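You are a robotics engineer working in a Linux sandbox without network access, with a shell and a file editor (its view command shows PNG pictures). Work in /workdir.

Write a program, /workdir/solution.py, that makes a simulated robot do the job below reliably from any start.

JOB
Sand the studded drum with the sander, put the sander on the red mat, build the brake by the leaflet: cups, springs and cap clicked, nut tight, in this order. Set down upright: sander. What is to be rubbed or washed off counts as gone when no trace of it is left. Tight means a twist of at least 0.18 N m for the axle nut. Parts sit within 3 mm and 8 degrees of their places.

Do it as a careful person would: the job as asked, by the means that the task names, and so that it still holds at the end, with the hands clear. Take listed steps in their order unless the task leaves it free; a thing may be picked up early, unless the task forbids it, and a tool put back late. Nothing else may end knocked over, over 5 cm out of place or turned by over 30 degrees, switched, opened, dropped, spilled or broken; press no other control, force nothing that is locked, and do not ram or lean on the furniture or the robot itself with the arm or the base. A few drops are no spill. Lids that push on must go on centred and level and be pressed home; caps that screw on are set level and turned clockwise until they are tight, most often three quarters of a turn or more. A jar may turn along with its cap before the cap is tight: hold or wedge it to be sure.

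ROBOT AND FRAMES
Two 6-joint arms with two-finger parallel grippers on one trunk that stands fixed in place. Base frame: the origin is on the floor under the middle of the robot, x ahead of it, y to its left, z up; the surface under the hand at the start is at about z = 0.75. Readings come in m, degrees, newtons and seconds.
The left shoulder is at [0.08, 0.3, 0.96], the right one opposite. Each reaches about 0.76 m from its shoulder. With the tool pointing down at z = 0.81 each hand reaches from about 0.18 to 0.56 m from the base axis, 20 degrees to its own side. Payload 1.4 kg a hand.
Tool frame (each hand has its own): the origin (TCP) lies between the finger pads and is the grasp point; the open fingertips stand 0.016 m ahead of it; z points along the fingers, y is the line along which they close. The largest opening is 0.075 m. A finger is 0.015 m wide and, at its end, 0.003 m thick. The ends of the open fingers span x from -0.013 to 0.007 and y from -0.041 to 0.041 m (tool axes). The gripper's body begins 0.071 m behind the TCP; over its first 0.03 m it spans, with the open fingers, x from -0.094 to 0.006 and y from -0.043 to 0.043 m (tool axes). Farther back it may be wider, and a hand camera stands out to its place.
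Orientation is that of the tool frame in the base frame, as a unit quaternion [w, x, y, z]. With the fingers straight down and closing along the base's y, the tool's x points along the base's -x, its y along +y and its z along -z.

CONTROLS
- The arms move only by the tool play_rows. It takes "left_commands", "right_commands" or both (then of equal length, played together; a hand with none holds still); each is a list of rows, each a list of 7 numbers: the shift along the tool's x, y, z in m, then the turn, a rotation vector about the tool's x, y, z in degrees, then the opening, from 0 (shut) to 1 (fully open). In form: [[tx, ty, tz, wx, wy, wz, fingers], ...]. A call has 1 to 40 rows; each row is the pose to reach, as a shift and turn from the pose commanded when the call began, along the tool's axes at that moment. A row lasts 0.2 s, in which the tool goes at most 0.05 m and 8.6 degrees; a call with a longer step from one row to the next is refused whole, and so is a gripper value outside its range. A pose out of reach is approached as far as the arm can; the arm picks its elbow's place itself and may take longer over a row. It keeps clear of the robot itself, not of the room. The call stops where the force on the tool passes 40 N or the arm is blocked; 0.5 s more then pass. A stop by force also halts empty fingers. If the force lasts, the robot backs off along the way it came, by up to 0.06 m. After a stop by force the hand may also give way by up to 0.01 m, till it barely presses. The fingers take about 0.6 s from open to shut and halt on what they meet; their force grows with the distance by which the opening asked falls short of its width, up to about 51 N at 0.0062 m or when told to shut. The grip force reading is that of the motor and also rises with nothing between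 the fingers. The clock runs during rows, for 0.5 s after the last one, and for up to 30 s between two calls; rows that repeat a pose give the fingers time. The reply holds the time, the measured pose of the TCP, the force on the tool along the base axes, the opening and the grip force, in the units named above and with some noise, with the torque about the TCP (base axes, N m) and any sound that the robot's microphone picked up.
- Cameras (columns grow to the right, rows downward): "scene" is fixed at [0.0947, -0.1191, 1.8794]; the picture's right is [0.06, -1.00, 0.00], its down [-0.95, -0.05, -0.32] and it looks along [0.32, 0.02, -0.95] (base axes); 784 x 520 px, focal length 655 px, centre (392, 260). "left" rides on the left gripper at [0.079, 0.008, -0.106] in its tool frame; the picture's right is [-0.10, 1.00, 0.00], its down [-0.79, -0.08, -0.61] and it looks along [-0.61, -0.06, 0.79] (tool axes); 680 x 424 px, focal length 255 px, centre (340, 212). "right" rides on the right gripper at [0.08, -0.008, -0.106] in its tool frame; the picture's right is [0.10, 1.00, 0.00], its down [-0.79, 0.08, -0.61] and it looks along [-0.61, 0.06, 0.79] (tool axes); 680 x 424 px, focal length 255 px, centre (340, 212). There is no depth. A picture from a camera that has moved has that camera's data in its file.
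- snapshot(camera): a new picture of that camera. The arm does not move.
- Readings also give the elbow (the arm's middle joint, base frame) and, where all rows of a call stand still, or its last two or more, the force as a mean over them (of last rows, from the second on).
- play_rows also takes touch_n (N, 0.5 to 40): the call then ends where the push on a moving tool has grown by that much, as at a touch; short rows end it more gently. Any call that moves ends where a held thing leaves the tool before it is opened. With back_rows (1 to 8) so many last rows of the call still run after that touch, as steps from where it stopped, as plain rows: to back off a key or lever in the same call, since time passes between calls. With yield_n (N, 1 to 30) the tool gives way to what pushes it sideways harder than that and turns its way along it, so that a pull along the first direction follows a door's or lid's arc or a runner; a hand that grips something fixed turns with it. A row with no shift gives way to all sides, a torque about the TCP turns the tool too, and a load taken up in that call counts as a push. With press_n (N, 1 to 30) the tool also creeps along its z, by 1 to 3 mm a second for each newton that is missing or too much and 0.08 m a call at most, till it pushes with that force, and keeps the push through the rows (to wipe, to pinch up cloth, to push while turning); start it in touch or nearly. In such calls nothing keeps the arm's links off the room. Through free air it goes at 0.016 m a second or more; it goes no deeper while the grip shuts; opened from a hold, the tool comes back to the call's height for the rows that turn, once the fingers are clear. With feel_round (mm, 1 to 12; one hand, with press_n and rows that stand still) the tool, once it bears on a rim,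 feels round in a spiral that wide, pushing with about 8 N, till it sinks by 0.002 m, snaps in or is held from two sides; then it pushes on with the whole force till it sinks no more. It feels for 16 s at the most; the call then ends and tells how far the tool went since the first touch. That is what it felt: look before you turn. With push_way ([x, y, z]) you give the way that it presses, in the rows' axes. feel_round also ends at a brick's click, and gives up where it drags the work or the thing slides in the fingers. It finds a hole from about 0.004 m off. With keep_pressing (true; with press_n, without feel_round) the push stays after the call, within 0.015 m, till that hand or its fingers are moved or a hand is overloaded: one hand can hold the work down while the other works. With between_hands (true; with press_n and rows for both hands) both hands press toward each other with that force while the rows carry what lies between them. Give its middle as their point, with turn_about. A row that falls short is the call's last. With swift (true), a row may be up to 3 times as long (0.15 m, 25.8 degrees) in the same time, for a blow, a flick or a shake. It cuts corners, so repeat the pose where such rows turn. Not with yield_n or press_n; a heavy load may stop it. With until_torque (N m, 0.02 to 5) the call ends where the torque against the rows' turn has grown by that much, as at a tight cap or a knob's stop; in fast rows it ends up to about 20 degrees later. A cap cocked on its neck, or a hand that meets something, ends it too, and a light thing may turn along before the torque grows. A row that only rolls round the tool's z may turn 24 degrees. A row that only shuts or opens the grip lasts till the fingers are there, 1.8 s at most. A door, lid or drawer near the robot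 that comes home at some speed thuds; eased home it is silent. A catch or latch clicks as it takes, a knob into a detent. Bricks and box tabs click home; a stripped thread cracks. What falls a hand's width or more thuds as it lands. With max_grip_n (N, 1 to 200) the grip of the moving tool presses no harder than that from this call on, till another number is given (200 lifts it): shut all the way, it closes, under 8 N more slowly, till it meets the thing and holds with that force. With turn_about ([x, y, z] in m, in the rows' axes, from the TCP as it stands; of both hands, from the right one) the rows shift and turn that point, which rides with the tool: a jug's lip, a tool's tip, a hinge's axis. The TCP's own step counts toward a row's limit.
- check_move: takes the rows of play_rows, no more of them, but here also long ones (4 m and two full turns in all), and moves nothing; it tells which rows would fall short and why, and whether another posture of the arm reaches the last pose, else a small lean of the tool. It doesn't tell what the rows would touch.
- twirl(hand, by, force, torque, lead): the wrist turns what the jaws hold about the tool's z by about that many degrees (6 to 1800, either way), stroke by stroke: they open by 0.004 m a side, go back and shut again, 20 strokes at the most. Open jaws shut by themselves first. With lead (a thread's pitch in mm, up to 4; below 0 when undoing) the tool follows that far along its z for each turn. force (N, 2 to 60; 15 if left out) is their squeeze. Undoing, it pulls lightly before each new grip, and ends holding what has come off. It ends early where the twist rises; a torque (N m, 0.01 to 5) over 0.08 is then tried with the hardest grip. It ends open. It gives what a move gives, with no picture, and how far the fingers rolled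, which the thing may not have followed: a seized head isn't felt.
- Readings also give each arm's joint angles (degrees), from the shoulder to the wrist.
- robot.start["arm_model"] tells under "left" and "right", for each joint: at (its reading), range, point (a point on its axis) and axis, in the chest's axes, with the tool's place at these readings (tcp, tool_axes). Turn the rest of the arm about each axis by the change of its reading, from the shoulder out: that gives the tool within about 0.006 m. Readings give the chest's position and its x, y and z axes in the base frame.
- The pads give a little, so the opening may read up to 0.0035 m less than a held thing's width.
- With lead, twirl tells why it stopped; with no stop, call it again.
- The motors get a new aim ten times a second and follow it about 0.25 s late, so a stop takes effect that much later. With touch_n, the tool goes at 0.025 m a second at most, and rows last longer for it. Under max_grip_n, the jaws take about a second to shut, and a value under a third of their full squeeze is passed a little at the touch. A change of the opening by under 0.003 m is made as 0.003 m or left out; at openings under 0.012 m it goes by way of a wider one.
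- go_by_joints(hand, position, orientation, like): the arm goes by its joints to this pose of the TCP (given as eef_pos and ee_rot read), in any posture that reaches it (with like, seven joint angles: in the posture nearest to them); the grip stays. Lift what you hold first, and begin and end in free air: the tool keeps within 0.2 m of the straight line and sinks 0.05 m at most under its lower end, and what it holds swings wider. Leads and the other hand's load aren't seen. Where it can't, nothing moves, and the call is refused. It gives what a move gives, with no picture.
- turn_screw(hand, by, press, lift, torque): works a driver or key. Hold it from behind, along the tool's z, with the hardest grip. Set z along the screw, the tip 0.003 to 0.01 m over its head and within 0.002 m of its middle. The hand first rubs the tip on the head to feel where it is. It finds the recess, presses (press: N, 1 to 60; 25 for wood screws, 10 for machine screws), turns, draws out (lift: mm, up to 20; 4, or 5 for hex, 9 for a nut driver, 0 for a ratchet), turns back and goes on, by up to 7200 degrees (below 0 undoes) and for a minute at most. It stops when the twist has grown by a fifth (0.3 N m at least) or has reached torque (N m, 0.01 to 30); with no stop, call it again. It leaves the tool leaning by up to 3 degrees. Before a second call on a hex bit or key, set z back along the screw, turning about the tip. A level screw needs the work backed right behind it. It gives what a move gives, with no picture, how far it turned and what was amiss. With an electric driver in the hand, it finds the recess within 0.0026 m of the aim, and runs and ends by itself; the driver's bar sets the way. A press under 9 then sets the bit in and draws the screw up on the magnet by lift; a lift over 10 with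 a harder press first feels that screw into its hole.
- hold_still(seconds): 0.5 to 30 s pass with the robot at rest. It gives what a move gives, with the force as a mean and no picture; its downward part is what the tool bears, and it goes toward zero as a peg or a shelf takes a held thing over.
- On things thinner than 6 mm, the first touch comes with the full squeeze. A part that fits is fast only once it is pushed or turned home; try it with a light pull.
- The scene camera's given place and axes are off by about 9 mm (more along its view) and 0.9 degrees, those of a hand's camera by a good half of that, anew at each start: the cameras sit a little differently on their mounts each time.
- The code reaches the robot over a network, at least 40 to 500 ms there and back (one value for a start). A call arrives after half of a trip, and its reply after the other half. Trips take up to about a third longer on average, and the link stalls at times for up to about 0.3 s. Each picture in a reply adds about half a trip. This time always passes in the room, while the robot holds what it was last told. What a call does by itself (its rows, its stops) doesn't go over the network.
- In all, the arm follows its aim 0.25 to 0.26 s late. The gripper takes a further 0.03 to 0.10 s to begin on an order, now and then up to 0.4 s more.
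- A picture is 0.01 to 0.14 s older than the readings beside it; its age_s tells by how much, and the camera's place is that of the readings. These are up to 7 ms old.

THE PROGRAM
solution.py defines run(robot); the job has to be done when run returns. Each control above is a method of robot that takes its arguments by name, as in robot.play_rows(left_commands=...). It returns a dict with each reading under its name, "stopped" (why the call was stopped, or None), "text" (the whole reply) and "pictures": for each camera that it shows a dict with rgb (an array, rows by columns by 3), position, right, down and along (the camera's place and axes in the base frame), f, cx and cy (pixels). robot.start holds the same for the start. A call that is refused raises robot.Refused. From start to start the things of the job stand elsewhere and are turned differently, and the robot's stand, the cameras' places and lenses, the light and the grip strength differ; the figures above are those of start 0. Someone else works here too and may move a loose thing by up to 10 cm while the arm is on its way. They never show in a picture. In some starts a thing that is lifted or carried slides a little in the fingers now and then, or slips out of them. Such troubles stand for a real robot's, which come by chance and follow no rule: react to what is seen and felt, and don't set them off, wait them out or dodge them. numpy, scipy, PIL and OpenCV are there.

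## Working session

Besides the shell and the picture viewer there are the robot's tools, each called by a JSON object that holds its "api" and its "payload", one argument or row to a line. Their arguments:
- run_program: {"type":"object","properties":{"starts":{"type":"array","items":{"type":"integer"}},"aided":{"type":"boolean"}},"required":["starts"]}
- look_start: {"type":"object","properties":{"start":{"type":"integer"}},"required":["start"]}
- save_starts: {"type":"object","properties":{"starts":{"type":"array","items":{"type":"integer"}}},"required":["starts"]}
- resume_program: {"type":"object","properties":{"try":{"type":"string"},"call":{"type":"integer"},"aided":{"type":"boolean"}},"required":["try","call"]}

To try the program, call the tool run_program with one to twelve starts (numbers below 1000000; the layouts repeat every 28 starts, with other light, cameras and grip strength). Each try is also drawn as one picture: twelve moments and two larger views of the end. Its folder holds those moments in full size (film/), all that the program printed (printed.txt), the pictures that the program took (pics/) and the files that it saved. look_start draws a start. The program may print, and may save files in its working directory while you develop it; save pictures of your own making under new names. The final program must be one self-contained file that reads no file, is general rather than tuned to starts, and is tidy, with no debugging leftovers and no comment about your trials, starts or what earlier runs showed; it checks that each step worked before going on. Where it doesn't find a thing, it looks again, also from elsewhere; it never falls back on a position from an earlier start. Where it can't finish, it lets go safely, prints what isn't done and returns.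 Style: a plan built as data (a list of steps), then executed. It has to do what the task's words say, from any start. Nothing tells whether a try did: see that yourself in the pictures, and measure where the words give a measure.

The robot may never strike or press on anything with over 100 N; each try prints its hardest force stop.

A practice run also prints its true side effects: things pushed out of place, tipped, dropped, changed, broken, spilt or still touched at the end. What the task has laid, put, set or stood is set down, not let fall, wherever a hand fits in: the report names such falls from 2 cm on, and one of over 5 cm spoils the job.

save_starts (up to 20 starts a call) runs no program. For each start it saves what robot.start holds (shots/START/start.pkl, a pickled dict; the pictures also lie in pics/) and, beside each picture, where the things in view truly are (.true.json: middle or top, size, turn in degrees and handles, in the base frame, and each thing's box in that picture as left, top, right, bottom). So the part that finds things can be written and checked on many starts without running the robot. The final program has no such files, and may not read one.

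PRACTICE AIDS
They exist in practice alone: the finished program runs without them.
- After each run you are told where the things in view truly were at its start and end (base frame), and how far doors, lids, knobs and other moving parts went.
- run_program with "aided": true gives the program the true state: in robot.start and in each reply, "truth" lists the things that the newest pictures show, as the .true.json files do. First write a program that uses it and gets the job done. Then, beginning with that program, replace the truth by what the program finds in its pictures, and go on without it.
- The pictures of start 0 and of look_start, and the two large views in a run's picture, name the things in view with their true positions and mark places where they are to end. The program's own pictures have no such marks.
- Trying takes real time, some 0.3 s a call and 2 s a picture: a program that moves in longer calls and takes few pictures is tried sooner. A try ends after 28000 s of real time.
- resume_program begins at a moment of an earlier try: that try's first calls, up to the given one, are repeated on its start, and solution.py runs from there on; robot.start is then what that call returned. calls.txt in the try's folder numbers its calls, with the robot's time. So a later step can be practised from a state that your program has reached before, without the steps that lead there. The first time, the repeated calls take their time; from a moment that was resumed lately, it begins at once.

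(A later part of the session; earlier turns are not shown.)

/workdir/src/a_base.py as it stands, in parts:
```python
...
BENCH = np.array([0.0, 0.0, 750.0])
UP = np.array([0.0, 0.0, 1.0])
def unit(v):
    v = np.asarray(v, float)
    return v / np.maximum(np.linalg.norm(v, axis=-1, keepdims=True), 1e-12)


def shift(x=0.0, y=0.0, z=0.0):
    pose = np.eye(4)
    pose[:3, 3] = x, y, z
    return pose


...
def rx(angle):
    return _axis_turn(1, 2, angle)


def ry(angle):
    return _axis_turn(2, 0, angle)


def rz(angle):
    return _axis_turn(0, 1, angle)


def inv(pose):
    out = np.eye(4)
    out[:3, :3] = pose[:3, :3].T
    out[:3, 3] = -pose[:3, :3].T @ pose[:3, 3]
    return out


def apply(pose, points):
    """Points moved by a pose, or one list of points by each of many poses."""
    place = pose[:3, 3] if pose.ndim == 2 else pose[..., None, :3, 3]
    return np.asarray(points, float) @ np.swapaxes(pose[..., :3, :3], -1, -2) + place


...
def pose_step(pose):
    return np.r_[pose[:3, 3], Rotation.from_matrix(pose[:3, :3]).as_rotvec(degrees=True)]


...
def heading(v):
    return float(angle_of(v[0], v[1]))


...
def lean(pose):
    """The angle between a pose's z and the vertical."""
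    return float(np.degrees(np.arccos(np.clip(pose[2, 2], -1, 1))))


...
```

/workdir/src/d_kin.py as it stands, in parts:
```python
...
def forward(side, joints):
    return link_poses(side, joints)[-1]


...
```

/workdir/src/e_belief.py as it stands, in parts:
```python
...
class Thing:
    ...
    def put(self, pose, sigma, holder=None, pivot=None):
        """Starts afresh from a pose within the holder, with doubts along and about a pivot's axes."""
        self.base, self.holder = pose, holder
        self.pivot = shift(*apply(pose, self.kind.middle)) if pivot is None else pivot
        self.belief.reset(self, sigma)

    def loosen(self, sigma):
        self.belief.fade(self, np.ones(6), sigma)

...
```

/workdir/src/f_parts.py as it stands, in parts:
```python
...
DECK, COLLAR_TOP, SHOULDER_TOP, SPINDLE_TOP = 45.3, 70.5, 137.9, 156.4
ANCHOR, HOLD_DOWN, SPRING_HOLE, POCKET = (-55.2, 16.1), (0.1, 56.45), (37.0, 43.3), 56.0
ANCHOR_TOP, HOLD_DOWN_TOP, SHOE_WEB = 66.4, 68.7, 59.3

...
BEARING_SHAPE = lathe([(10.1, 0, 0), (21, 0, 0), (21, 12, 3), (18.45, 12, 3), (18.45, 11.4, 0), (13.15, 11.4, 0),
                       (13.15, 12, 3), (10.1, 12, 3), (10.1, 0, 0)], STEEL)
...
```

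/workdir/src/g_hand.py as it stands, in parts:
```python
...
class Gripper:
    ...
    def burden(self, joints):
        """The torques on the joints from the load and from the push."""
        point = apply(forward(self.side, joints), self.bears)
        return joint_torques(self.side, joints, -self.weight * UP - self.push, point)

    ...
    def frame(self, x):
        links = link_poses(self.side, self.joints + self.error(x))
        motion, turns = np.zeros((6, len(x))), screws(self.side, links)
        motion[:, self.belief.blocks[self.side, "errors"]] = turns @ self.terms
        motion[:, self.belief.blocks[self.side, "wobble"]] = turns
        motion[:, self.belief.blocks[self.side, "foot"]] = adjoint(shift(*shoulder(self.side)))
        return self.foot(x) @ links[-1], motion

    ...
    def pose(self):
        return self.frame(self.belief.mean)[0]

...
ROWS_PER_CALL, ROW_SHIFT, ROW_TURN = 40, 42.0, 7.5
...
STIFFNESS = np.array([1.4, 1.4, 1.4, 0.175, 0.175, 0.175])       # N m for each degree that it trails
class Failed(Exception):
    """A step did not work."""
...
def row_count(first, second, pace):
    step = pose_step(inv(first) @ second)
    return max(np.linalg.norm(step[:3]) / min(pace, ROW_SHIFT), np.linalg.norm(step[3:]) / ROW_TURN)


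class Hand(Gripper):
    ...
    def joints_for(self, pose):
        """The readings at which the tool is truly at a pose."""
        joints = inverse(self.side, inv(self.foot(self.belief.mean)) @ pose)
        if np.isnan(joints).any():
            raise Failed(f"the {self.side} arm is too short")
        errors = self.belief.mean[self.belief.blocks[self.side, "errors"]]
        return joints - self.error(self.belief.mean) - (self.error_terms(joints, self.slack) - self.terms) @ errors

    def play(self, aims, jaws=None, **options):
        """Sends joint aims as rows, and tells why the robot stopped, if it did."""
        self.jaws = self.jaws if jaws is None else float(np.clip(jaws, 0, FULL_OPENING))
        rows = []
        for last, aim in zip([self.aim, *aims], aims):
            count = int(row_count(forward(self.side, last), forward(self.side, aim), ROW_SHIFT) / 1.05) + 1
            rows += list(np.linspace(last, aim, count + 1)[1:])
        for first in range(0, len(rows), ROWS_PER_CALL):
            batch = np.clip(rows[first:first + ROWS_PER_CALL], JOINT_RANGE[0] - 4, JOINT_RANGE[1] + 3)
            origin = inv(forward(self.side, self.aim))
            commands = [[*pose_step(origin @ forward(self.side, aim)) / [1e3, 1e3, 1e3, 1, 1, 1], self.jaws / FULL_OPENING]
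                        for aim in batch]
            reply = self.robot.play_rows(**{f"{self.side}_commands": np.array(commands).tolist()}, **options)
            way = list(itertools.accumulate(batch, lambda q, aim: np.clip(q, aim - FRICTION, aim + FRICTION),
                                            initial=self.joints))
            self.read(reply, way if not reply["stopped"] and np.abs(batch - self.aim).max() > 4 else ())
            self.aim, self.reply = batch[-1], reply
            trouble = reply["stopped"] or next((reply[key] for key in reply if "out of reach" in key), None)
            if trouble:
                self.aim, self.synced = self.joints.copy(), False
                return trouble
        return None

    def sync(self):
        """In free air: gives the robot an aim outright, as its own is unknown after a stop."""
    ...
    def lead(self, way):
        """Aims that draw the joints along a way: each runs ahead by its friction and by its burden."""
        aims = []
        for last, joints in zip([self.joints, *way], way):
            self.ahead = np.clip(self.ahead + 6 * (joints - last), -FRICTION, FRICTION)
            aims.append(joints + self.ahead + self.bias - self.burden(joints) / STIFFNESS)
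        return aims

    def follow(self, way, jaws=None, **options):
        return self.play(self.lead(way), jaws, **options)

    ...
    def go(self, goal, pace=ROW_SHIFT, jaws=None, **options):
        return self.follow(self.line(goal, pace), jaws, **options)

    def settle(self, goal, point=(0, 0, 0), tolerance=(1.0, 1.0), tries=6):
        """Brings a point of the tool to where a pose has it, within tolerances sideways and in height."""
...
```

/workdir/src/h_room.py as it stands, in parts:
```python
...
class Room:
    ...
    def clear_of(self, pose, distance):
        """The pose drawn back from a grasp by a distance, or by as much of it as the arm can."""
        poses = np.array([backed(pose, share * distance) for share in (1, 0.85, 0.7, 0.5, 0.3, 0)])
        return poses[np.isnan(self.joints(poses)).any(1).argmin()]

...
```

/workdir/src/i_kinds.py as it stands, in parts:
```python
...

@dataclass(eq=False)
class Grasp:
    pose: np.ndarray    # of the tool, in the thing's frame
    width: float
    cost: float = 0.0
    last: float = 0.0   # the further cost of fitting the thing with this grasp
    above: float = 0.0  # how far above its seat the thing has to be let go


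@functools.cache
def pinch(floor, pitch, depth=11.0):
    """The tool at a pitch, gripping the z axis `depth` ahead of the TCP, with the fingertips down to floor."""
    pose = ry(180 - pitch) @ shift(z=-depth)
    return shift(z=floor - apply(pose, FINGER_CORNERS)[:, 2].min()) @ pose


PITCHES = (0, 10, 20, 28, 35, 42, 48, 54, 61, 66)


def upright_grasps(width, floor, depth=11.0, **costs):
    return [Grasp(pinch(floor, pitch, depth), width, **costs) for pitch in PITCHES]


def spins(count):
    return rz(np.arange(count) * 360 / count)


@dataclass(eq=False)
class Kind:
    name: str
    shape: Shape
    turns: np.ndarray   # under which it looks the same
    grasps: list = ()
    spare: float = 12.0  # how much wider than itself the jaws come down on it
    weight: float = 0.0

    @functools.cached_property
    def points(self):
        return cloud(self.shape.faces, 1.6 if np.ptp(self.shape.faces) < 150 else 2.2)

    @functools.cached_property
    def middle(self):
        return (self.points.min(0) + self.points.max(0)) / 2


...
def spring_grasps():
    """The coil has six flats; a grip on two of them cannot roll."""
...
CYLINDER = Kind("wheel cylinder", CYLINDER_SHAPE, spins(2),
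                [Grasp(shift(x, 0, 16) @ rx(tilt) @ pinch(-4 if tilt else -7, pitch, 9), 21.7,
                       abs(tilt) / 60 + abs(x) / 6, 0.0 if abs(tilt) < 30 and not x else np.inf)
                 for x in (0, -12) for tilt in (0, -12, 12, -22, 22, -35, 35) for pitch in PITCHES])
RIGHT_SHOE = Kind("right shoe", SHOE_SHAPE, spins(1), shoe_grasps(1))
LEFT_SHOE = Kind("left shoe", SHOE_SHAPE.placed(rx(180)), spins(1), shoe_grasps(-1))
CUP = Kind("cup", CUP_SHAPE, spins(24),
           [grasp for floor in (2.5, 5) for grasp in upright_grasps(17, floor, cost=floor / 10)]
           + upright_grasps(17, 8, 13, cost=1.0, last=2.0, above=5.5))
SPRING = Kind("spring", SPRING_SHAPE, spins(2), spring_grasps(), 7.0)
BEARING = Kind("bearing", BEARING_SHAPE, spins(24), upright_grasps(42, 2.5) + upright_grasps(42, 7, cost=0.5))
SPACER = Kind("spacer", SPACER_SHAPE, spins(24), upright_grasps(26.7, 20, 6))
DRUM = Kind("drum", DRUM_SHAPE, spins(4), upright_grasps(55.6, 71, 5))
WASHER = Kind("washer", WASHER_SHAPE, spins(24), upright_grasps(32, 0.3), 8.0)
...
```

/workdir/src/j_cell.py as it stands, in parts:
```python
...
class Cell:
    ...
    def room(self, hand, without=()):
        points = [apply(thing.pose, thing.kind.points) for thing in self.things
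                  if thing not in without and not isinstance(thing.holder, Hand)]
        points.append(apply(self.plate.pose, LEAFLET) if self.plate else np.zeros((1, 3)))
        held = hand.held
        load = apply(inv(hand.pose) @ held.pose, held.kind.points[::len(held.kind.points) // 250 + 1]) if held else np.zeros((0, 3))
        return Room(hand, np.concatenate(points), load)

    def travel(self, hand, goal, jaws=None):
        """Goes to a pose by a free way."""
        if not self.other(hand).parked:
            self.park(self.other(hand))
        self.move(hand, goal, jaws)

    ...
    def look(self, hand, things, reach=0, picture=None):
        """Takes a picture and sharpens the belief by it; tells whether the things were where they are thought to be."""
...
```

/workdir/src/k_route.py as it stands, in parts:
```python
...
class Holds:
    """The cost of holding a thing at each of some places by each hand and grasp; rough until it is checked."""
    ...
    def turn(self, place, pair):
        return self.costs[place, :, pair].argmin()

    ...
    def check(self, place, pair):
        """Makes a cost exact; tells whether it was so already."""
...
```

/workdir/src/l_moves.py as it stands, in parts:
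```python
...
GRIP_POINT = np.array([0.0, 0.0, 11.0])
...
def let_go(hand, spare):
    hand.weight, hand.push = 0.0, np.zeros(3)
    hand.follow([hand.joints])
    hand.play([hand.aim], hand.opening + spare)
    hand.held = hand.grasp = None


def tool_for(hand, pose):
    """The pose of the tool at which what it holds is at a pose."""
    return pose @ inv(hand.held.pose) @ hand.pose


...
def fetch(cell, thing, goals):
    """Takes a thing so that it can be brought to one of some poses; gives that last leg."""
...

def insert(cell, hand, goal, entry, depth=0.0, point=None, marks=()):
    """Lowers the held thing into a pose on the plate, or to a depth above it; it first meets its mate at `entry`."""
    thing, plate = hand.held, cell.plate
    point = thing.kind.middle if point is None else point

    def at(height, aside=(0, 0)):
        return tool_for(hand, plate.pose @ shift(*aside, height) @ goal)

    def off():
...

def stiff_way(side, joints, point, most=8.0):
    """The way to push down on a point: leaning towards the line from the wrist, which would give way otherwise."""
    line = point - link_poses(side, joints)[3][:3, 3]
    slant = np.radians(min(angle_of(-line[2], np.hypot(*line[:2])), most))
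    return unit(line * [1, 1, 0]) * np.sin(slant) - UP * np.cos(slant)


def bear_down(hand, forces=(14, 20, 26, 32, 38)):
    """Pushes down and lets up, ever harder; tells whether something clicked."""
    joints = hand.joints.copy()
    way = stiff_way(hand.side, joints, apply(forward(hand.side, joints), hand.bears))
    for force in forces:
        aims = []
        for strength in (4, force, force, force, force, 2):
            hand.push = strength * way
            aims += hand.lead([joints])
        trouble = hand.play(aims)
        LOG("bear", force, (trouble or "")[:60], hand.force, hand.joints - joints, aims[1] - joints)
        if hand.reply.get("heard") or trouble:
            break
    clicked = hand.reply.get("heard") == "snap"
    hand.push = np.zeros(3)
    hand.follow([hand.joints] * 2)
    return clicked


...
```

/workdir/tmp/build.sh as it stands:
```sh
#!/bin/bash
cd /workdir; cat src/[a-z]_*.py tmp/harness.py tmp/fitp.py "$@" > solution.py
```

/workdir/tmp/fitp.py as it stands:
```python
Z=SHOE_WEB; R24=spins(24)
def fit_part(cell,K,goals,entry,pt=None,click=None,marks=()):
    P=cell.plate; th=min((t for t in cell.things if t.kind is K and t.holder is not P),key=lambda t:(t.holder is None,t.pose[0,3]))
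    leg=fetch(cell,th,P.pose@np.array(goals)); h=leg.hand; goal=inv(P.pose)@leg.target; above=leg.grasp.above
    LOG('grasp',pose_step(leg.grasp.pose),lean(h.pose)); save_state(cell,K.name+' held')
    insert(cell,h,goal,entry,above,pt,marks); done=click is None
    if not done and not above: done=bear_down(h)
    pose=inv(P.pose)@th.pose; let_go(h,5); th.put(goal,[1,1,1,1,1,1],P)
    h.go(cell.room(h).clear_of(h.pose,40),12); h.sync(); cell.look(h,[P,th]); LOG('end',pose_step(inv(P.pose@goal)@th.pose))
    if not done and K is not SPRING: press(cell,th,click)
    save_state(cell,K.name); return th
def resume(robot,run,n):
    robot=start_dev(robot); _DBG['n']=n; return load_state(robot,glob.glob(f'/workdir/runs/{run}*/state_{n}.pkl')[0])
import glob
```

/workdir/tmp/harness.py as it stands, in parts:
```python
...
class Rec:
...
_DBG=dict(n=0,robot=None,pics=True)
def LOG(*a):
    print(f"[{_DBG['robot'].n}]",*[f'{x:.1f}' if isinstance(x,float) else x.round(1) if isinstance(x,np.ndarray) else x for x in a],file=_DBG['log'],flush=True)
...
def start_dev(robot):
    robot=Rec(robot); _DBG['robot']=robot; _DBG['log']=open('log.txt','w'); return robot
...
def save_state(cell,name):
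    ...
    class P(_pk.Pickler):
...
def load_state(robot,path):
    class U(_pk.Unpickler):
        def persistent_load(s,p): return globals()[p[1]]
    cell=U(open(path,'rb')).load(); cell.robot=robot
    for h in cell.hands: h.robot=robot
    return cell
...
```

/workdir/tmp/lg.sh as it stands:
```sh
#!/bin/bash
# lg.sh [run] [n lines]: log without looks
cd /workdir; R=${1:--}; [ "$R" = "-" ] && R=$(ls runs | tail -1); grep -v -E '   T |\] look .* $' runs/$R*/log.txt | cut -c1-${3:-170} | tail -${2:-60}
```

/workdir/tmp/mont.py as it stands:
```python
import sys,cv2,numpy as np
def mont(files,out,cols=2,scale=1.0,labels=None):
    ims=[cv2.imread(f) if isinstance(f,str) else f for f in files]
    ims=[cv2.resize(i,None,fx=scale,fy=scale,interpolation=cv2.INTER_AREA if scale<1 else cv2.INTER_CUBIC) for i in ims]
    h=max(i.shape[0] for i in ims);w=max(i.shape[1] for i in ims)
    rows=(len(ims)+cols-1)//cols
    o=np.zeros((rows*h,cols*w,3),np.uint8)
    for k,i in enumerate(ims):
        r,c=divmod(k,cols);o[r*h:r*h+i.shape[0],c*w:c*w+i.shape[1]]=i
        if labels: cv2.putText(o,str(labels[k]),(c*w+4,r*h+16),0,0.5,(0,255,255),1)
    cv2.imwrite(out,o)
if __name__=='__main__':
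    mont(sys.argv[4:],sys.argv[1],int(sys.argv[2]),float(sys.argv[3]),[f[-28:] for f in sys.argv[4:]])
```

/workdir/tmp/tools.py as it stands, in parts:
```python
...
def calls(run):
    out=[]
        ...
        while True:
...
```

```bash
cd /workdir && tmp/lg.sh - 40 220; python - <<'EOF'
import sys; sys.path.insert(0,'tmp')
from tools import *
print([len(kw.get('right_commands') or kw.get('left_commands')) for n,kw,r in calls(sorted(os.listdir('runs'))[-1]) if n=='play_rows'])
EOF
```

```text
[0] route spring 2.2 1 r0@[398 186  51]:0.0 r0@[581  71  67]:2.2
[0] grasp [-28.2   5.8  10.5 -12.8 134.3 -34.3] 130.2
[0] saved spring held 284
[9] tap [0. 0.] [-2.1 -1.5  0.5] [0.4 0.4 0.1] [-0.4 -1.4  2.1]
[10] in [-1.7 -1.3  0.4] [-3.3 -2.3  5. ]
[11] in [-1.9 -1.1  0.9] [ 0.4 -0.4  0.2]
[12] bear 14  [-2.5 -1.5  4.5] [-0.1  0.2 -0.2  0.1 -0.3 -0.3] [ 0.4  6.7  3.6 12.1  2.6  1.5]
[13] bear 20  [-2.4 -2.8  2.2] [ 0.  -0.2  0.2 -0.4  0.3  0. ] [ 0.6  7.5  5.3 17.5  4.6  1.9]
[14] bear 26 stopped in row 9 (right hand): the arm was blocked (hand on  [-3.4 -0.7  0.4] [-0.4  0.3 -0.1 -0.6 -1.3 -1.2] [ 0.5 11.8  5.6 23.7  5.   1.8]
[20] end [ 0.3 -0.1  0.7 -0.   0.4 -2.6]
[20] saved spring 304
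[20] press 2.2 right 152.0
[25] bear 14  [-0.2  0.3  2.6] [-0.2 -0.2  0.3 -0.2 -0.4 -0.2] [-0.3  6.2  3.   3.9 -0.1 -0.5]
[26] bear 20  [-0.5 -0.1  3. ] [ 0.5  0.6 -1.5  1.3  0.7  0.5] [0.5 8.5 3.1 6.6 1.  0.3]
[27] bear 26  [-3.4 -2.   0.4] [-0.1 -0.3  0.3 -0.  -0.2 -0.1] [-0.2  9.   5.6  7.5  0.3 -0.6]
[28] bear 32 stopped in row 8 (right hand): the arm was blocked (hand on  [-2.9 -1.9  3.7] [ 0.4  0.6 -1.2  1.   0.8  0.2] [ 0.5 13.1  5.7  9.8  1.3  0.2]
[31] saved cup 315
[35, 2, 1, 1, 1, 1, 3, 1, 10, 12, 15, 2, 1, 1, 4, 14, 3, 2, 8, 10, 11, 12, 2, 3]
```

```bash
cd /workdir && for r in 017 018 019 020 021; do echo == $r; grep -i -E 'HEARD|bear|push|press' runs/${r}_start24/log.txt | cut -c1-150 | head -14; done; python - <<'EOF'
import sys; sys.path.insert(0,'tmp')
from ov import *
C=calls('028_start24'); n=0
for name,kw,r in C:
    if name in('overlay','start'): continue
    n+=1
    if n in (12,13,14,24,25,26,27,28) : print(n,r.get('heard'),[(t['name'][:6],(np.array(t['centre'])*1000-BENCH).round(1).tolist(),t['yaw'],t['tilt']) for t in r['truth'] if 'centre' in t and t['centre'][2]>.8 and t['name'][:4] in('hold','retu') and t['centre'][1]<.1])
print(r['text'] if 0 else [k for k in r if k not in('truth',)])
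EOF
```

```text
== 017
[27] 20 None [-3.4  0.2 18.1] [-0.7  0.2  1.1] [-0.1  0.9 -0.7  0.6  0.4 -0.1] {'clock': 203.2, "left joints allow a turn about the tool's z of": [40.
== 018
== 019
== 020
== 021
[25] press 0.3
[32] HEARD snap
12 None [('hold-d', [545.0, 14.0, 68.0], -151.0, 0), ('return', [580.0, 68.0, 63.0], 90.0, 1)]
13 None [('hold-d', [545.0, 14.0, 68.0], -151.0, 0), ('return', [581.0, 68.0, 63.0], 89.0, 1)]
14 None [('hold-d', [545.0, 14.0, 68.0], -151.0, 0), ('return', [582.0, 70.0, 64.0], 90.0, 2)]
24 None [('hold-d', [545.0, 14.0, 68.0], -151.0, 1), ('return', [582.0, 70.0, 63.0], 87.0, 0)]
25 None [('hold-d', [545.0, 14.0, 68.0], -150.0, 1), ('return', [582.0, 70.0, 63.0], 87.0, 0)]
26 None [('hold-d', [545.0, 14.0, 68.0], -149.0, 1), ('return', [582.0, 70.0, 63.0], 87.0, 0)]
27 None [('hold-d', [545.0, 14.0, 68.0], -149.0, 2), ('return', [582.0, 70.0, 63.0], 87.0, 0)]
28 None [('hold-d', [545.0, 14.0, 68.0], -149.0, 1), ('return', [582.0, 70.0, 63.0], 87.0, 0)]
['stopped', 'text', 'clock', 'left_eef_pos', 'left_ee_rot', 'left_ft_force', 'left_wrist_torque', 'left_opening', 'left_grip_force', 'left_joint angles', 'left_elbow', 'right_eef_pos', 'right_ee_rot', 'right_ft_force', 'right_wrist_torque', 'right_opening', 'right_grip_force', 'right_joint angles', 'right_elbow', 'chest position', 'chest axes', 'stops so far', 'pictures']
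```

```bash
cd /workdir && grep -v -E '   T ' runs/021_start24/log.txt | cut -c1-150 | sed -n '/\[25\]/,/\[34\]/p'; grep -v -E '   T ' runs/017_start24/log.txt | cut -c1-150 | sed -n '/\[2[0-9]\]/p'; python - <<'EOF'
import sys; sys.path.insert(0,'tmp')
from tools import *
for run,rng in (('021_start24',range(28,34)),('017_start24',range(24,29))):
  n=0
  for name,kw,r in calls(run):
    if name in('overlay','start'): continue
    n+=1
    if n in rng:
        s='right' if 'right_commands' in kw else 'left'
        print(run[:3],n,r.get('heard'),s,r.get(s+'_ft_force'),r.get(s+'_eef_pos'),r.get(s+'_joint angles'),[((np.array(t['centre'])*1000-BENCH).round(1).tolist(),t['tilt']) for t in r['truth'] if 'cup' in t['name'] and t['centre'][2]>.8])
EOF
ls start0/pics tmp/*.png | tr '\n' ' '
```

```text
[25] look l plate:0.60/254 cup:0.81/122 f0.83 s5.2 
[25] end [-0.2 -0.  -4.7  0.2 -0.4  0. ]
[25] press 0.3
[29] 6 None [-0.7  0.3  7. ] [ 0.2  0.7 -0.1] None
[30] 12 None [-1.2  1.7 14.4] [-1.2  0.5 -1.5] None
[31] 18 stopped in row 2 (left hand): the arm was blocked (hand on something outside); the commanded pose is now the measured one [ 1.  -0.8  0.5] [ 8
[32] HEARD snap
[32] 24 stopped in row 6 (left hand): the arm was blocked; the commanded pose is now the measured one [-2.1  2.5  4.3] [ 8.5 -3.5  4.5] snap
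[35] look l plate:0.60/248 cup:0.82/120 f0.64 s2.1 
[35] end [-0.1  0.1 -5.6  0.3 -0.5 -0. ]
[35] saved cup 225
[35] fetch spring 45 64 inf 0.4
[37] look l spring:0.80/153 f0.59 s1.1 
[39] look l spring:0.80/149 f0.64 s3.3 
[47] took spring left off [-0.9 -0.1  0.9  0.  -0.7  0.3] opening 8.3 [-0.1 -0.2  0.4]
[49] look l spring:0.78/76 f0.80 s2.3 
[20] look l plate:0.65/352 cup:0.75/96 f0.69 s2.4 
[20] in [0.2 0.5 1.7] [0.2 0.3 0.1]
[20] saved cup in 138
[21] 4 None [-1.7  0.1  3.7] [-0.6  0.2  2.1] [ 0.   0.1 -0.   0.   0.1  0.2] {'clock': 198.0, "left joints allow a turn about the tool's z of": [40.0
[22] 7 None [-0.7  0.3  8.5] [-0.1  0.5  2.3] [-0.1 -0.3  0.8 -0.6 -0.   0.1] {'clock': 199.0, "left joints allow a turn about the tool's z of": [40.0
[23] 10 None [-2.5  0.9  9.1] [-0.5  1.2  3.2] [ 0.2  0.3 -0.3  0.2  0.3  0. ] {'clock': 199.9, "left joints allow a turn about the tool's z of": [40.
[24] look l plate:0.65/364 cup:0.73/100 f0.68 s3.6 
[25] 13 None [ 2.5 -1.2 12.1] [-0.6  0.7  2.7] [-0.1  0.2 -0.1  0.1  0.2 -0.2] {'clock': 201.3, "left joints allow a turn about the tool's z of": [40.
[26] 16 None [ 3.5 -1.1 14.9] [-0.5  0.8  2.8] [ 0.1 -0.3  1.1 -0.9  0.4  0.3] {'clock': 202.2, "left joints allow a turn about the tool's z of": [40.
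[27] 20 None [-3.4  0.2 18.1] [-0.7  0.2  1.1] [-0.1  0.9 -0.7  0.6  0.4 -0.1] {'clock': 203.2, "left joints allow a turn about the tool's z of": [40.
[28] look l plate:0.64/352 cup:0.74/93 f0.69 s2.4 
[29] 24 None [ 2.4 -0.6 21. ] [-0.7 -0.8  0.1] [ 0.1  0.   1.3 -0.8  0.4  0.2] {'clock': 204.4, "left joints allow a turn about the tool's z of": [40.
021 28 None left [-0.2, 0.1, 4.7] [0.5376, 0.0208, 0.8383] [31.8, 43.0, 0.0, 85.3, 11.1, 98.6, 14.0] [([545.0, 14.0, 68.0], 0), ([545.0, 126.0, 67.0], 0)]
021 29 None left [-0.7, 0.3, 7.0] [0.5354, 0.0188, 0.8367] [32.1, 43.1, 0.0, 85.3, 11.3, 98.8, 14.2] [([545.0, 14.0, 68.0], 1), ([545.0, 126.0, 67.0], 0)]
021 30 None left [-1.2, 1.7, 14.4] [0.5326, 0.0192, 0.8332] [32.3, 43.5, 0.0, 85.1, 12.2, 98.8, 14.0] [([545.0, 14.0, 68.0], 6), ([545.0, 126.0, 67.0], 0)]
021 31 None left [1.0, -0.8, 0.5] [0.5422, 0.0167, 0.8419] [32.1, 43.1, 0.0, 85.1, 9.9, 99.3, 14.1] [([545.0, 14.0, 68.0], 0), ([545.0, 126.0, 67.0], 0)]
021 32 snap left [-2.1, 2.5, 4.3] [0.5407, 0.0186, 0.8343] [32.0, 43.2, 0.0, 86.9, 7.6, 99.4, 14.5] [([545.0, 14.0, 67.0], 0), ([545.0, 126.0, 67.0], 0)]
021 33 None left [-5.4, 3.3, 4.7] [0.5411, 0.0195, 0.8339] [31.9, 43.4, 0.0, 86.6, 8.1, 99.3, 14.6] [([545.0, 14.0, 67.0], 0), ([545.0, 126.0, 67.0], 0)]
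017 24 None left None None None [([545.0, 126.0, 68.0], 1)]
017 25 None left [2.5, -1.2, 12.1] [0.5451, 0.1315, 0.833] [16.5, 60.5, 0.0, 46.2, 67.3, 68.1, -70.9] [([545.0, 126.0, 68.0], 1)]
017 26 None left [3.5, -1.1, 14.9] [0.5443, 0.1302, 0.8325] [16.7, 60.0, 0.0, 47.2, 66.4, 68.2, -70.4] [([545.0, 126.0, 68.0], 1)]
017 27 snap left [-3.4, 0.2, 18.1] [0.5443, 0.132, 0.8298] [16.5, 61.1, 0.0, 45.7, 67.7, 68.1, -70.8] [([545.0, 126.0, 67.0], 1)]
017 28 None left None None None [([545.0, 126.0, 67.0], 1)]
tmp/acc_left.png tmp/acc_right.png tmp/m1.png tmp/m2.png  start0/pics: 000_left.json 000_left.png 000_right.json 000_right.png 000_scene.json 000_scene.png 
```

```bash
cd /workdir && tmp/e <<'EOF'
cut('src/l_moves.py','def bear_down',None,'''def bear_down(hand, forces=(14, 20, 25, 30, 35, 39)):
    """Pushes down and lets up again, ever harder; tells whether something clicked."""
    joints = hand.joints.copy()
    way = stiff_way(hand.side, joints, apply(forward(hand.side, joints), hand.bears))
    for force in forces:
        aims = []
        for strength in (6, 6, force, force, force, 3):
            hand.push = strength * way
            aims += hand.lead([joints])
        trouble = hand.play(aims, swift=True)
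        LOG("bear", force, (trouble or "")[:90], hand.force, hand.joints - joints, aims[2] - joints)
        if hand.reply.get("heard") or trouble:
            break
    clicked = hand.reply.get("heard") == "snap"
    hand.push = np.zeros(3)
    hand.follow([hand.joints] * 2)
    return clicked


def press(cell, thing):
    """Presses a thing home with the fingertips; tells whether it clicked."""
    rooms = {hand: cell.room(hand, [thing]) for hand in cell.hands}
    pairs = [(hand, touch) for hand in cell.hands for touch in thing.kind.touches]
    places = thing.pose @ thing.kind.turns
    holds = Holds(rooms, pairs, places[None], 0, [touch.cost + hand.parked / 2 for hand, touch in pairs])
    while not holds.check(0, holds.best[0].argmin()):
        pass
    pair = holds.best[0].argmin()
    if holds.best[0, pair] == np.inf:
        raise Failed(f"no way to press the {thing.kind.name}")
    (hand, touch), turned = pairs[pair], thing.kind.turns[holds.turn(0, pair)]
    LOG("press", holds.best[0, pair], hand.side, lean(touch.pose), heading(touch.pose[:3, 2]))

    def at(height):
        return shift(z=height) @ thing.pose @ turned @ touch.pose

    cell.travel(hand, at(20), touch.width)
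    cell.look(hand, [cell.plate, thing])
    hand.go(at(5), 8)
    cell.look(hand, [cell.plate, thing])
    hand.settle(at(4), TIP_EDGE, (0.9, 2))
    hand.bears, hand.push = TIP_EDGE, -2.5 * UP
    hand.follow([hand.joints_for(at(height)) for height in (2, 0, -1, -1)])
    LOG("on", apply(inv(thing.pose) @ hand.pose, TIP_EDGE))
    clicked = bear_down(hand)
    hand.go(cell.room(hand).clear_of(hand.pose, 35), 12)
    hand.sync()
    return clicked
''')
sub('src/l_moves.py','most=8.0','most=10.0')
sub('src/g_hand.py','count = int(row_count(forward(self.side, last), forward(self.side, aim), ROW_SHIFT) / 1.05) + 1','count = int(row_count(forward(self.side, last), forward(self.side, aim), ROW_SHIFT) / stride) + 1')
sub('src/g_hand.py','        rows = []\n','        rows, stride = [], 3.0 if options.get("swift") else 1.05\n')
sub('src/i_kinds.py','PITCHES = (','''def touch(height, pitch, opening=0.0):
    """The tool at a pitch, with the lower edge of its fingertips at a height on the z axis."""
    return Grasp(shift(z=height) @ ry(180 - pitch) @ shift(*-TIP_EDGE), opening, (pitch / 30) ** 2)


TIP_EDGE = np.array([4.6, 0.0, 16.7])
PITCHES = (''')
sub('src/i_kinds.py','    weight: float = 0.0\n','    weight: float = 0.0\n    touches: list = ()   # of the fingertips, to press it home\n')
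sub('src/i_kinds.py','last=2.0, above=5.5))','last=2.0, above=5.5),\n           touches=[touch(12, pitch) for pitch in PITCHES[1:]])')
sub('src/i_kinds.py','spring_grasps(), 7.0)','''spring_grasps(), 7.0,
              touches=[replace(straddle, pose=rx(roll) @ rz(skew) @ straddle.pose, cost=straddle.cost + abs(skew) / 30 + abs(roll) / 15)
                       for skew in (0, -15, 15, -30, 30) for roll in (0, -8, 8) for pitch in PITCHES[1:]
                       for straddle in [touch(3.5, pitch, 6.0 / np.cos(np.radians(skew)))]])''')
sub('tmp/fitp.py','    if not done and K is not SPRING: press(cell,th,click)','    if not done: press(cell,th)')
EOF
cat > tmp/run9.py <<'EOF'
def run(robot):
    cell=resume(robot,'028',315)
    try:
        press(cell,min((t for t in cell.things if t.kind is CUP),key=lambda t:t.pose[1,3])); save_state(cell,'cup')
        th=next(t for t in cell.things if t.kind is SPRING and t.holder); th.loosen(np.array([2,2,.5,2,5,2])); press(cell,th); save_state(cell,'spring')
    except Exception: LOG(_tb.format_exc()[-700:])
EOF
tmp/build.sh tmp/run9.py
```

```text
(no output)
```

{"api": "resume_program", "payload": {
  "try": "runs/028_start24",
  "call": 315,
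  "aided": true
}}

```text
start 24: the program ran to its end; ended at 474 s after 27 calls; force stops 0; side effects: none; picture: runs/029_start24/film.png
truly, at the start (base frame, m): sander middle [0.343, -0.138, 0.768], turned -103.0 degrees; studded drum middle [0.55, -0.166, 0.798], turned 51.0 degrees; red mat top [0.36, -0.27, 0.755], turned -90.0 degrees; wheel cylinder middle [0.366, 0.378, 0.763], turned 72.0 degrees; relined shoe middle [0.484, 0.415, 0.764], turned 77.0 degrees; wheel bearing middle [0.345, 0.108, 0.756], turned -36.0 degrees; relined shoe middle [0.422, 0.275, 0.764], turned -97.0 degrees; wheel bearing middle [0.406, 0.184, 0.756], turned 49.0 degrees; spacer tube middle [0.425, 0.061, 0.772], turned -174.0 degrees; axle washer middle [0.365, 0.035, 0.763], turned -90.0 degrees; hold-down cup middle [0.533, 0.488, 0.756], turned -8.0 degrees; hold-down cup middle [0.375, 0.44, 0.756], turned -128.0 degrees; return spring middle [0.653, 0.217, 0.754], turned -140.0 degrees; return spring middle [0.625, 0.376, 0.754], turned -17.0 degrees; axle nut middle [0.384, -0.025, 0.756], turned -144.0 degrees; dust cap middle [0.639, 0.47, 0.765], turned 4.0 degrees
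truly, at the end (base frame, m): sander middle [0.343, -0.138, 0.768], turned -103.0 degrees; studded drum middle [0.55, -0.166, 0.798], turned 51.0 degrees; red mat top [0.36, -0.27, 0.755], turned -90.0 degrees; wheel cylinder middle [0.601, 0.07, 0.809], turned -89.0 degrees; relined shoe middle [0.544, 0.109, 0.809], turned 90.0 degrees; wheel bearing middle [0.345, 0.108, 0.756], turned -36.0 degrees; relined shoe middle [0.544, 0.031, 0.809], turned -90.0 degrees; wheel bearing middle [0.407, 0.184, 0.756], turned 50.0 degrees; spacer tube middle [0.425, 0.061, 0.772], turned -174.0 degrees; axle washer middle [0.365, 0.035, 0.763], turned -90.0 degrees; hold-down cup middle [0.545, 0.126, 0.817], turned -120.0 degrees; hold-down cup middle [0.545, 0.014, 0.817], turned -148.0 degrees; return spring middle [0.582, 0.07, 0.812], turned 88.0 degrees; axle nut middle [0.384, -0.025, 0.756], turned -144.0 degrees; cork-lined disc middle [0.455, -0.59, 0.819], turned 0.0 degrees; cork-lined disc middle [0.455, -0.56, 0.819], turned 0.0 degrees
```

```bash
cd /workdir && tmp/lg.sh - 40 220
```

```text
[0] press 0.9 right 152.0 0.0
[7] on [-0.2  0.9 11.4]
[8] bear 14  [-3.9 -4.6  1.4] [ 0.3  0.2 -0.3  0.3  1.1  0.2] [0.5 4.9 3.4 2.7 0.7 0.3]
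[9] HEARD snap
[9] bear 20  [-0.8 -0.4  0.3] [-0.2 -0.3  0.6 -0.7 -0.  -0.3] [-0.1  6.5  4.6  4.1 -0.1 -0.5]
[11] saved cup 326
[11] press 5.3 left 132.0 15.0
[23] on [-0.9 -2.1  4.2]
[24] HEARD snap
[24] bear 14 stopped in row 6 (left hand): the held thing left the tool; the commanded pose is now the  [0.7 0.  0.4] [ 0.3  0.1 -0.3 -1.5 -0.3 -0.1] [ 1.4  4.2  4.9  3.5  7.3 -0.7]
[27] saved spring 342
```

```bash
cd /workdir && tmp/e <<'EOF'
cut('src/l_moves.py','def insert(','def stiff_way','''@dataclass
class Seat:
    """Where a part belongs, in the plate's frame."""
    kind: Kind
    poses: np.ndarray
    entry: float          # how far above that it meets its mate
    clear: float = 20.0   # from how much higher it has to come straight down
    point: tuple = None   # the point of it that is steered
    slack: float = 2.3    # how far above it may stop


def insert(cell, hand, seat, goal, depth):
    """Lowers the held thing to a depth above a pose on the plate; where it catches, lifts it and tries beside."""
    thing, plate = hand.held, cell.plate
    point = seat.point or (0, 0, 0)

    def at(height, aside=(0, 0)):
        return tool_for(hand, plate.pose @ shift(*aside, height) @ goal)

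    def off():
        return apply(inv(plate.pose) @ thing.pose, point) - apply(goal, point)

    def sink(aside):
        for _ in range(20):
            before = off()[2]
            hand.follow([hand.joints_for(at(max(before - step, depth - 2), aside)) for step in (3, 6, 9, 9)])
            LOG("tap", aside, off(), pose_step(inv(plate.pose @ goal) @ thing.pose)[3:], hand.force)
            if off()[2] < depth + seat.slack or off()[2] > before - 2:
                break
        return off()[2]

    cell.travel(hand, at(seat.entry + seat.clear))
    cell.look(hand, [plate, thing])
    hand.settle(at(seat.entry + seat.clear), apply(inv(hand.pose) @ thing.pose, point), (2, 4), 2)
    asides = np.mgrid[-5:5.1:0.5, -5:5.1:0.5].reshape(2, -1).T
    sight = unit(apply(inv(plate.pose) @ hand.eye, [0, 0, 0])[:2] - apply(goal, point)[:2])
    spread = np.exp(-0.5 * (np.square(asides).sum(1) / 1.1 ** 2 - (asides @ sight) ** 2 * (1 / 1.1 ** 2 - 1 / 2.0 ** 2)))
    chances, level = spread, seat.entry
    for attempt in range(28):
        aside = asides[chances.argmax()]
        hand.push = np.zeros(3)
        hand.go(at(level + 5, aside), 8)
        if attempt % 4 == 0:
            cell.look(hand, [plate, thing])
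        hand.settle(at(level + 3.5, aside), apply(inv(hand.pose) @ thing.pose, point), (0.8, 2.5), 4)
        hand.push = -(3.0 + attempt / 10) * UP
        height = sink(aside)
        if height < depth + seat.slack:
            return
        if height < level - 4:
            chances, level = spread, height
        chances = chances * (1 - 0.7 * np.exp(-np.square(asides - off()[:2]).sum(1) / 1.2))
    raise Failed(f"the {thing.kind.name} does not go in")


''')
sub('src/i_kinds.py','''BEARING = Kind("bearing", BEARING_SHAPE, spins(24), upright_grasps(42, 2.5) + upright_grasps(42, 7, cost=0.5))''',
'''BEARING = Kind("bearing", BEARING_SHAPE, spins(24), upright_grasps(42, 2.5) + upright_grasps(42, 7, 13, cost=0.5))''')
sub('src/i_kinds.py','upright_grasps(55.6, 71, 5))','''
            [Grasp(rz(skew) @ grasp.pose, grasp.width, abs(skew) / 30) for skew in (0, -12, 12) for grasp in upright_grasps(55.6, 73, 5)],
            weight=6.0)''')
sub('src/f_parts.py','ANCHOR_TOP, HOLD_DOWN_TOP, SHOE_WEB = 66.4, 68.7, 59.3','ANCHOR_TOP, HOLD_DOWN_TOP, SHOE_WEB, DRUM_FOOT = 66.4, 68.7, 59.3, 41.5')
EOF
cat > tmp/fitp.py <<'EOF'
Z=SHOE_WEB; R24=spins(24)
SEATS=dict(cyl=Seat(CYLINDER,shift(POCKET,0,DECK)@rz([90,-90]),4.2),rshoe=Seat(RIGHT_SHOE,shift(z=Z)[None],11,point=(0,-56.4,0)),lshoe=Seat(LEFT_SHOE,shift(z=Z)[None],11,point=(0,56.4,0)),
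 rcup=Seat(CUP,shift(HOLD_DOWN[0],-HOLD_DOWN[1],Z+2.1)@R24,8.3,slack=4),lcup=Seat(CUP,shift(*HOLD_DOWN,Z+2.1)@R24,8.3,slack=4),
 fspring=Seat(SPRING,shift(37,0,Z+7.3)@rz([90,-90]),7.5,point=(0,0,-13),slack=4),nspring=Seat(SPRING,shift(-37,0,Z+7.3)@rz([90,-90]),7.5,point=(0,0,-13),slack=4),
 bear1=Seat(BEARING,shift(z=COLLAR_TOP)@R24,SHOULDER_TOP-COLLAR_TOP,32),spacer=Seat(SPACER,shift(z=COLLAR_TOP+12)@R24,SHOULDER_TOP-COLLAR_TOP-12,32),
 drum=Seat(DRUM,shift(z=DRUM_FOOT)@R24,44,85,(0,0,40)),bear2=Seat(BEARING,shift(z=126.6)@R24,11.3,32),washer=Seat(WASHER,shift(z=138.6)@R24,17.8,15))
def fit_part(cell,name,stop=False):
    seat=SEATS[name]; K=seat.kind; P=cell.plate; th=min((t for t in cell.things if t.kind is K and t.holder is not P),key=lambda t:(t.holder is None,t.pose[0,3]))
    leg=fetch(cell,th,P.pose@seat.poses); h=leg.hand; goal=inv(P.pose)@leg.target; above=leg.grasp.above
    LOG('grasp',pose_step(leg.grasp.pose),lean(h.pose),h.force); save_state(cell,K.name+' held')
    if stop: return th,h,goal
    insert(cell,h,seat,goal,above); done=not K.touches
    if not done and not above and np.hypot(*apply(leg.grasp.pose,GRIP_POINT)[:2])<9: done=bear_down(h,(14,20,25))
    let_go(h,5); th.put(goal,[1,1,1,1,1,1] if K is not SPRING else [1.5,2,.7,6,1,2],P)
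    h.go(cell.room(h).clear_of(h.pose,40),12); h.sync(); cell.look(h,[P,th]); LOG('end',pose_step(inv(P.pose@goal)@th.pose))
    if not done: press(cell,th)
    save_state(cell,K.name); return th
def resume(robot,run,n):
    robot=start_dev(robot); _DBG['n']=n; return load_state(robot,glob.glob(f'/workdir/runs/{run}*/state_{n}.pkl')[0])
import glob
EOF
cat > tmp/run9.py <<'EOF'
def run(robot):
    cell=resume(robot,'029',342)
    try:
        for n in ('nspring','bear1','spacer'): fit_part(cell,n)
        th,h,goal=fit_part(cell,'drum',True)
        for d in (10,-10,10,-10): h.go(shift(z=d)@h.pose,3); LOG(d,h.force,h.torque,h.aim-h.joints,h.burden(h.joints)/STIFFNESS); cell.look(h,[th]); LOG(pose_step(th.pose))
        save_state(cell,'weighed')
    except Exception: LOG(_tb.format_exc()[-700:])
EOF
tmp/build.sh tmp/run9.py
```

```text
(no output)
```

{"api": "resume_program", "payload": {
  "try": "runs/029_start24",
  "call": 342,
  "aided": true
}}

```text
start 24: the program ran to its end; ended at 742 s after 240 calls; force stops 0; side effects: br bearing0 is still touched; picture: runs/030_start24/film.png
truly, at the start (base frame, m): sander middle [0.343, -0.138, 0.768], turned -103.0 degrees; studded drum middle [0.55, -0.166, 0.798], turned 51.0 degrees; red mat top [0.36, -0.27, 0.755], turned -90.0 degrees; wheel cylinder middle [0.366, 0.378, 0.763], turned 72.0 degrees; relined shoe middle [0.484, 0.415, 0.764], turned 77.0 degrees; wheel bearing middle [0.345, 0.108, 0.756], turned -36.0 degrees; relined shoe middle [0.422, 0.275, 0.764], turned -97.0 degrees; wheel bearing middle [0.406, 0.184, 0.756], turned 49.0 degrees; spacer tube middle [0.425, 0.061, 0.772], turned -174.0 degrees; axle washer middle [0.365, 0.035, 0.763], turned -90.0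 degrees; hold-down cup middle [0.533, 0.488, 0.756], turned -8.0 degrees; hold-down cup middle [0.375, 0.44, 0.756], turned -128.0 degrees; return spring middle [0.653, 0.217, 0.754], turned -140.0 degrees; return spring middle [0.625, 0.376, 0.754], turned -17.0 degrees; axle nut middle [0.384, -0.025, 0.756], turned -144.0 degrees; dust cap middle [0.639, 0.47, 0.765], turned 4.0 degrees
truly, at the end (base frame, m): sander middle [0.343, -0.138, 0.768], turned -103.0 degrees; studded drum middle [0.55, -0.166, 0.798], turned 51.0 degrees; red mat top [0.36, -0.27, 0.755], turned -90.0 degrees; wheel cylinder middle [0.601, 0.07, 0.809], turned -89.0 degrees; relined shoe middle [0.544, 0.109, 0.809], turned 90.0 degrees; wheel bearing middle [0.545, 0.07, 0.886], turned -46.0 degrees; relined shoe middle [0.544, 0.031, 0.809], turned -90.0 degrees; wheel bearing middle [0.407, 0.184, 0.756], turned 50.0 degrees; spacer tube middle [0.425, 0.061, 0.772], turned -174.0 degrees; axle washer middle [0.365, 0.035, 0.763], turned -90.0 degrees; hold-down cup middle [0.545, 0.126, 0.817], turned -120.0 degrees; hold-down cup middle [0.545, 0.014, 0.817], turned -148.0 degrees; return spring middle [0.508, 0.07, 0.812], turned 91.0 degrees; return spring middle [0.582, 0.07, 0.812], turned 88.0 degrees; axle nut middle [0.384, -0.025, 0.756], turned -144.0 degrees; dust cap middle [0.639, 0.47, 0.765], turned 4.0 degrees
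```

```bash
cd /workdir && tmp/lg.sh - 75 170
```

```text
[14] took spring left off [-0.7 -0.1 -1.1 -0.  -0.  -0.4] opening 8.7 [-4.7 -0.1  7.9]
[16] route spring 4.7 160 l0@[648 221  38]:0.0 l0@[342 102  17]:0.9 l541@[342 102  17]:1.5 l541@[507  71  66]:0.6
[21] down [ 0.2 -0.4  2.4] [-3.6  1.9  6. ]
[25] route spring 2.1 23 l551@[343 102  17]:1.6 l551@[507  71  66]:0.4
[33] took spring left off [ 0.7  0.2 -1.5 -0.   0.3 -0.2] opening 8.5 [ 0.6 -0.4 -0.1]
[35] route spring 0.8 1 l0@[345 102  52]:0.0 l0@[507  71  66]:0.8
[35] grasp [ -4.9  -6.8  11.5  10.4 147.   39.5] 139.4 [-0.6 -0.6 -1.1]
[35] saved spring held 377
[41] tap [0. 0.] [0.  1.4 2.5] [ 0.1 -0.   0.4] [-1.4  0.8  7.4]
[42] HEARD snap
[42] bear 14  [-3.5  3.4  6.6] [ 0.3 -0.   0.5 -0.8  0.6  0.3] [0.5 5.4 3.6 7.6 0.9 1.8]
[47] end [-0.1 -0.2  0.2  0.  -0.3  0.4]
[47] saved spring 389
[47] route bearing -0.2 3 r5@[345 108   0]:-0.1 r5@[544  71  70]:-0.0
[55] took bearing right off [ 0.1 -0.7  1.1  0.2 -0.1 -0.3] opening 40.7 [ 0.4 -0.3 -0.2]
[57] route bearing -0.0 1 r0@[343 112  34]:0.0 r0@[544  71  70]:-0.0
[57] grasp [ -9.3  -0.2  19.3  -0.1 137.7  -0.2] 138.4 [ 0.5 -0.3 -1.7]
[57] saved bearing held 399
[66] tap [0. 0.] [ 1.5  1.2 61.5] [-0.1 -0.5 -0. ] [0.7 2.2 6.1]
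[67] tap [0. 0.] [ 1.7  1.2 59.6] [-0. -1.  0.] [-3.1 -1.8  7.3]
[73] tap [0. 0.] [ 1.7  1.6 59.4] [-0.  -0.7  0. ] [-0.6 -0.7  8.7]
[74] tap [0. 0.] [ 1.7  1.4 59. ] [-0.1 -0.8 -0. ] [ 0.2 -0.2  7.7]
[80] tap [0. 0.] [ 1.8  1.5 59. ] [-0.1 -0.7  0.1] [-1.  -0.1  6.8]
[81] tap [0. 0.] [ 1.7  1.4 58.8] [-0.1 -0.7 -0.1] [-0.1 -0.7  7.5]
[87] tap [0. 0.] [ 1.5  1.3 58.9] [-0.  -0.6  0. ] [0.7 0.7 8.1]
[88] tap [0. 0.] [ 1.6  1.  58.4] [-0.2 -0.9 -0.1] [-1.7 -0.5  6.9]
[95] tap [-0.5 -0.5] [ 1.8  1.2 59.5] [-0.1 -0.5 -0.1] [1.8 1.5 6.4]
[96] tap [-0.5 -0.5] [ 1.6  1.2 59. ] [-0.2 -1.  -0. ] [0.3 0.  5.9]
[102] tap [-0.5 -0.5] [ 1.8  1.  59.7] [-0.1 -0.7 -0.1] [3.3 3.4 5.8]
[103] tap [-0.5 -0.5] [ 1.7  1.  59.5] [-0.1 -0.7 -0. ] [2.3 2.9 5.5]
[109] tap [-0.5 -0.5] [ 1.6  1.2 60.3] [-0.1 -0.5  0.1] [4.6 4.6 4.5]
[110] tap [-0.5 -0.5] [ 1.3  0.8 59.3] [-0.1 -0.6  0. ] [1.5 0.9 3.7]
[116] tap [-0.5 -0.5] [ 1.3  1.4 60.1] [-0.  -0.6  0.2] [4.5 3.4 4.7]
[123] tap [-0.5 -0.5] [ 1.5  0.8 59.2] [-0.2 -0.6  0. ] [4.3 3.6 3.4]
[124] tap [-0.5 -0.5] [ 1.4  1.  59. ] [-0.2 -0.9  0. ] [5.5 3.7 3.7]
[130] tap [-0.5 -0.5] [ 1.1  1.5 60.1] [ 0.1 -0.6  0.2] [6.5 5.4 3.6]
[136] tap [-0.5 -0.5] [-1.4 -0.3 66.9] [-0.3 -0.2 -0.1] [4.1 2.2 5.6]
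[137] tap [-0.5 -0.5] [-1.5 -0.5 65.9] [ 0.  -0.4  0. ] [3.3 2.6 7.2]
[143] tap [ 0.  -0.5] [-1.1 -0.9 65.4] [-0.1 -0.1 -0.1] [2.3 2.  6.8]
[150] tap [ 0.  -0.5] [-0.4 -0.9 65.8] [-0.  -0.3 -0.1] [1.  0.7 9.4]
[156] tap [-0.5  0.5] [-0.7 -0.  65.2] [-0.2 -0.3 -0. ] [-0.2  0.4 11. ]
[162] tap [ 1. -1.] [ 0.4 -0.7 65.2] [ 0.2 -0.1 -0. ] [-1.1 -0.3 12.2]
[168] tap [-0.5  1. ] [ 1.5  2.  56.9] [-0.3 -0.7  0.1] [ 0.1 -1.5  9.5]
[169] tap [-0.5  1. ] [ 1.1  2.3 56. ] [-0.2 -1.   0.2] [-0.9 -1.  11.6]
[176] tap [-0.5  1. ] [ 1.5  2.1 57.1] [-0.1 -0.6 -0.1] [2.  0.5 8.8]
[177] tap [-0.5  1. ] [ 1.5  2.2 56.3] [-0.2 -0.7 -0. ] [-0.1 -1.  12.2]
[183] tap [-0.5  1. ] [ 1.   2.7 57.2] [-0.1 -0.7 -0. ] [ 0.9 -0.5  7.9]
[184] tap [-0.5  1. ] [ 0.9  2.3 56.8] [-0.2 -0.6  0. ] [0.2 0.1 7.4]
[190] tap [-0.5  1. ] [ 1.1  1.6 57.3] [-0.2 -0.5 -0.2] [5.1 1.5 9.2]
[191] tap [-0.5  1. ] [ 0.5  1.8 56.7] [-0.1 -0.5 -0. ] [0.9 0.  7.7]
[197] tap [-2. -2.] [ 0.8  0.3 56.7] [-0.1 -0.9  0.1] [3.5 5.  6. ]
[198] tap [-2. -2.] [ 1.1 -0.1 56.3] [-0.2 -0.9 -0.1] [4.5 2.1 5.8]
[205] tap [-2. -2.] [ 0.3  0.1 56. ] [-0.4 -0.7 -0.1] [5.6 3.7 4. ]
[206] tap [-2. -2.] [-0.1  0.5 55.5] [-0.3 -1.1  0. ] [5.6 4.5 4.2]
[212] tap [-0.5 -1. ] [ 0.6 -0.2 56.4] [-0.1 -0.4 -0. ] [4.6 4.3 4.9]
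[214] tap [-1. -1.] [ 0.9 -0.1 56.7] [-0.1 -0.5 -0.1] [6.6 4.9 5.7]
[216] tap [-1. -1.] [ 0.6  0.2 56.8] [-0.1 -0.6 -0. ] [6.2 4.3 6.6]
[217] tap [-1. -1.] [ 0.8 -0.1 56.6] [-0.2 -0.5 -0.1] [6.6 4.6 4.5]
[224] tap [-1. -1.] [ 0.5  0.7 56.6] [-0.  -0.5  0. ] [6.6 6.3 6.1]
[225] tap [-1. -1.] [ 0.1  0.7 56.1] [-0.  -0.7  0.1] [4.9 5.8 4.7]
[227] tap [-1. -1.] [ 0.7 -0.  56.5] [-0.  -0.4 -0. ] [7.1 5.2 5.9]
[233] tap [-1. -1.] [-0.1  0.8 57. ] [-0.  -0.4  0.1] [5.8 4.9 4.1]
[234] tap [-1. -1.] [ 0.1  0.2 56.6] [-0.2 -0.6 -0. ] [6.1 6.1 6.3]
[240] tap [-1.  -1.5] [ 0.5  0.2 57.4] [ 0.  -0.4  0.1] [5.5 6.8 3.8]
[240] Traceback (most recent call last):
  File "solution.py", line 1653, in run
    for n in ('nspring','bear1','spacer'): fit_part(cell,n)
                                           ~~~~~~~~^^^^^^^^
  File "solution.py", line 1641, in fit_part
    insert(cell,h,seat,goal,above); done=not K.touches
    ~~~~~~^^^^^^^^^^^^^^^^^^^^^^^^
  File "solution.py", line 1486, in insert
    raise Failed(f"the {thing.kind.name} does not go in")
<run_path>.Failed: the bearing does not go in
```

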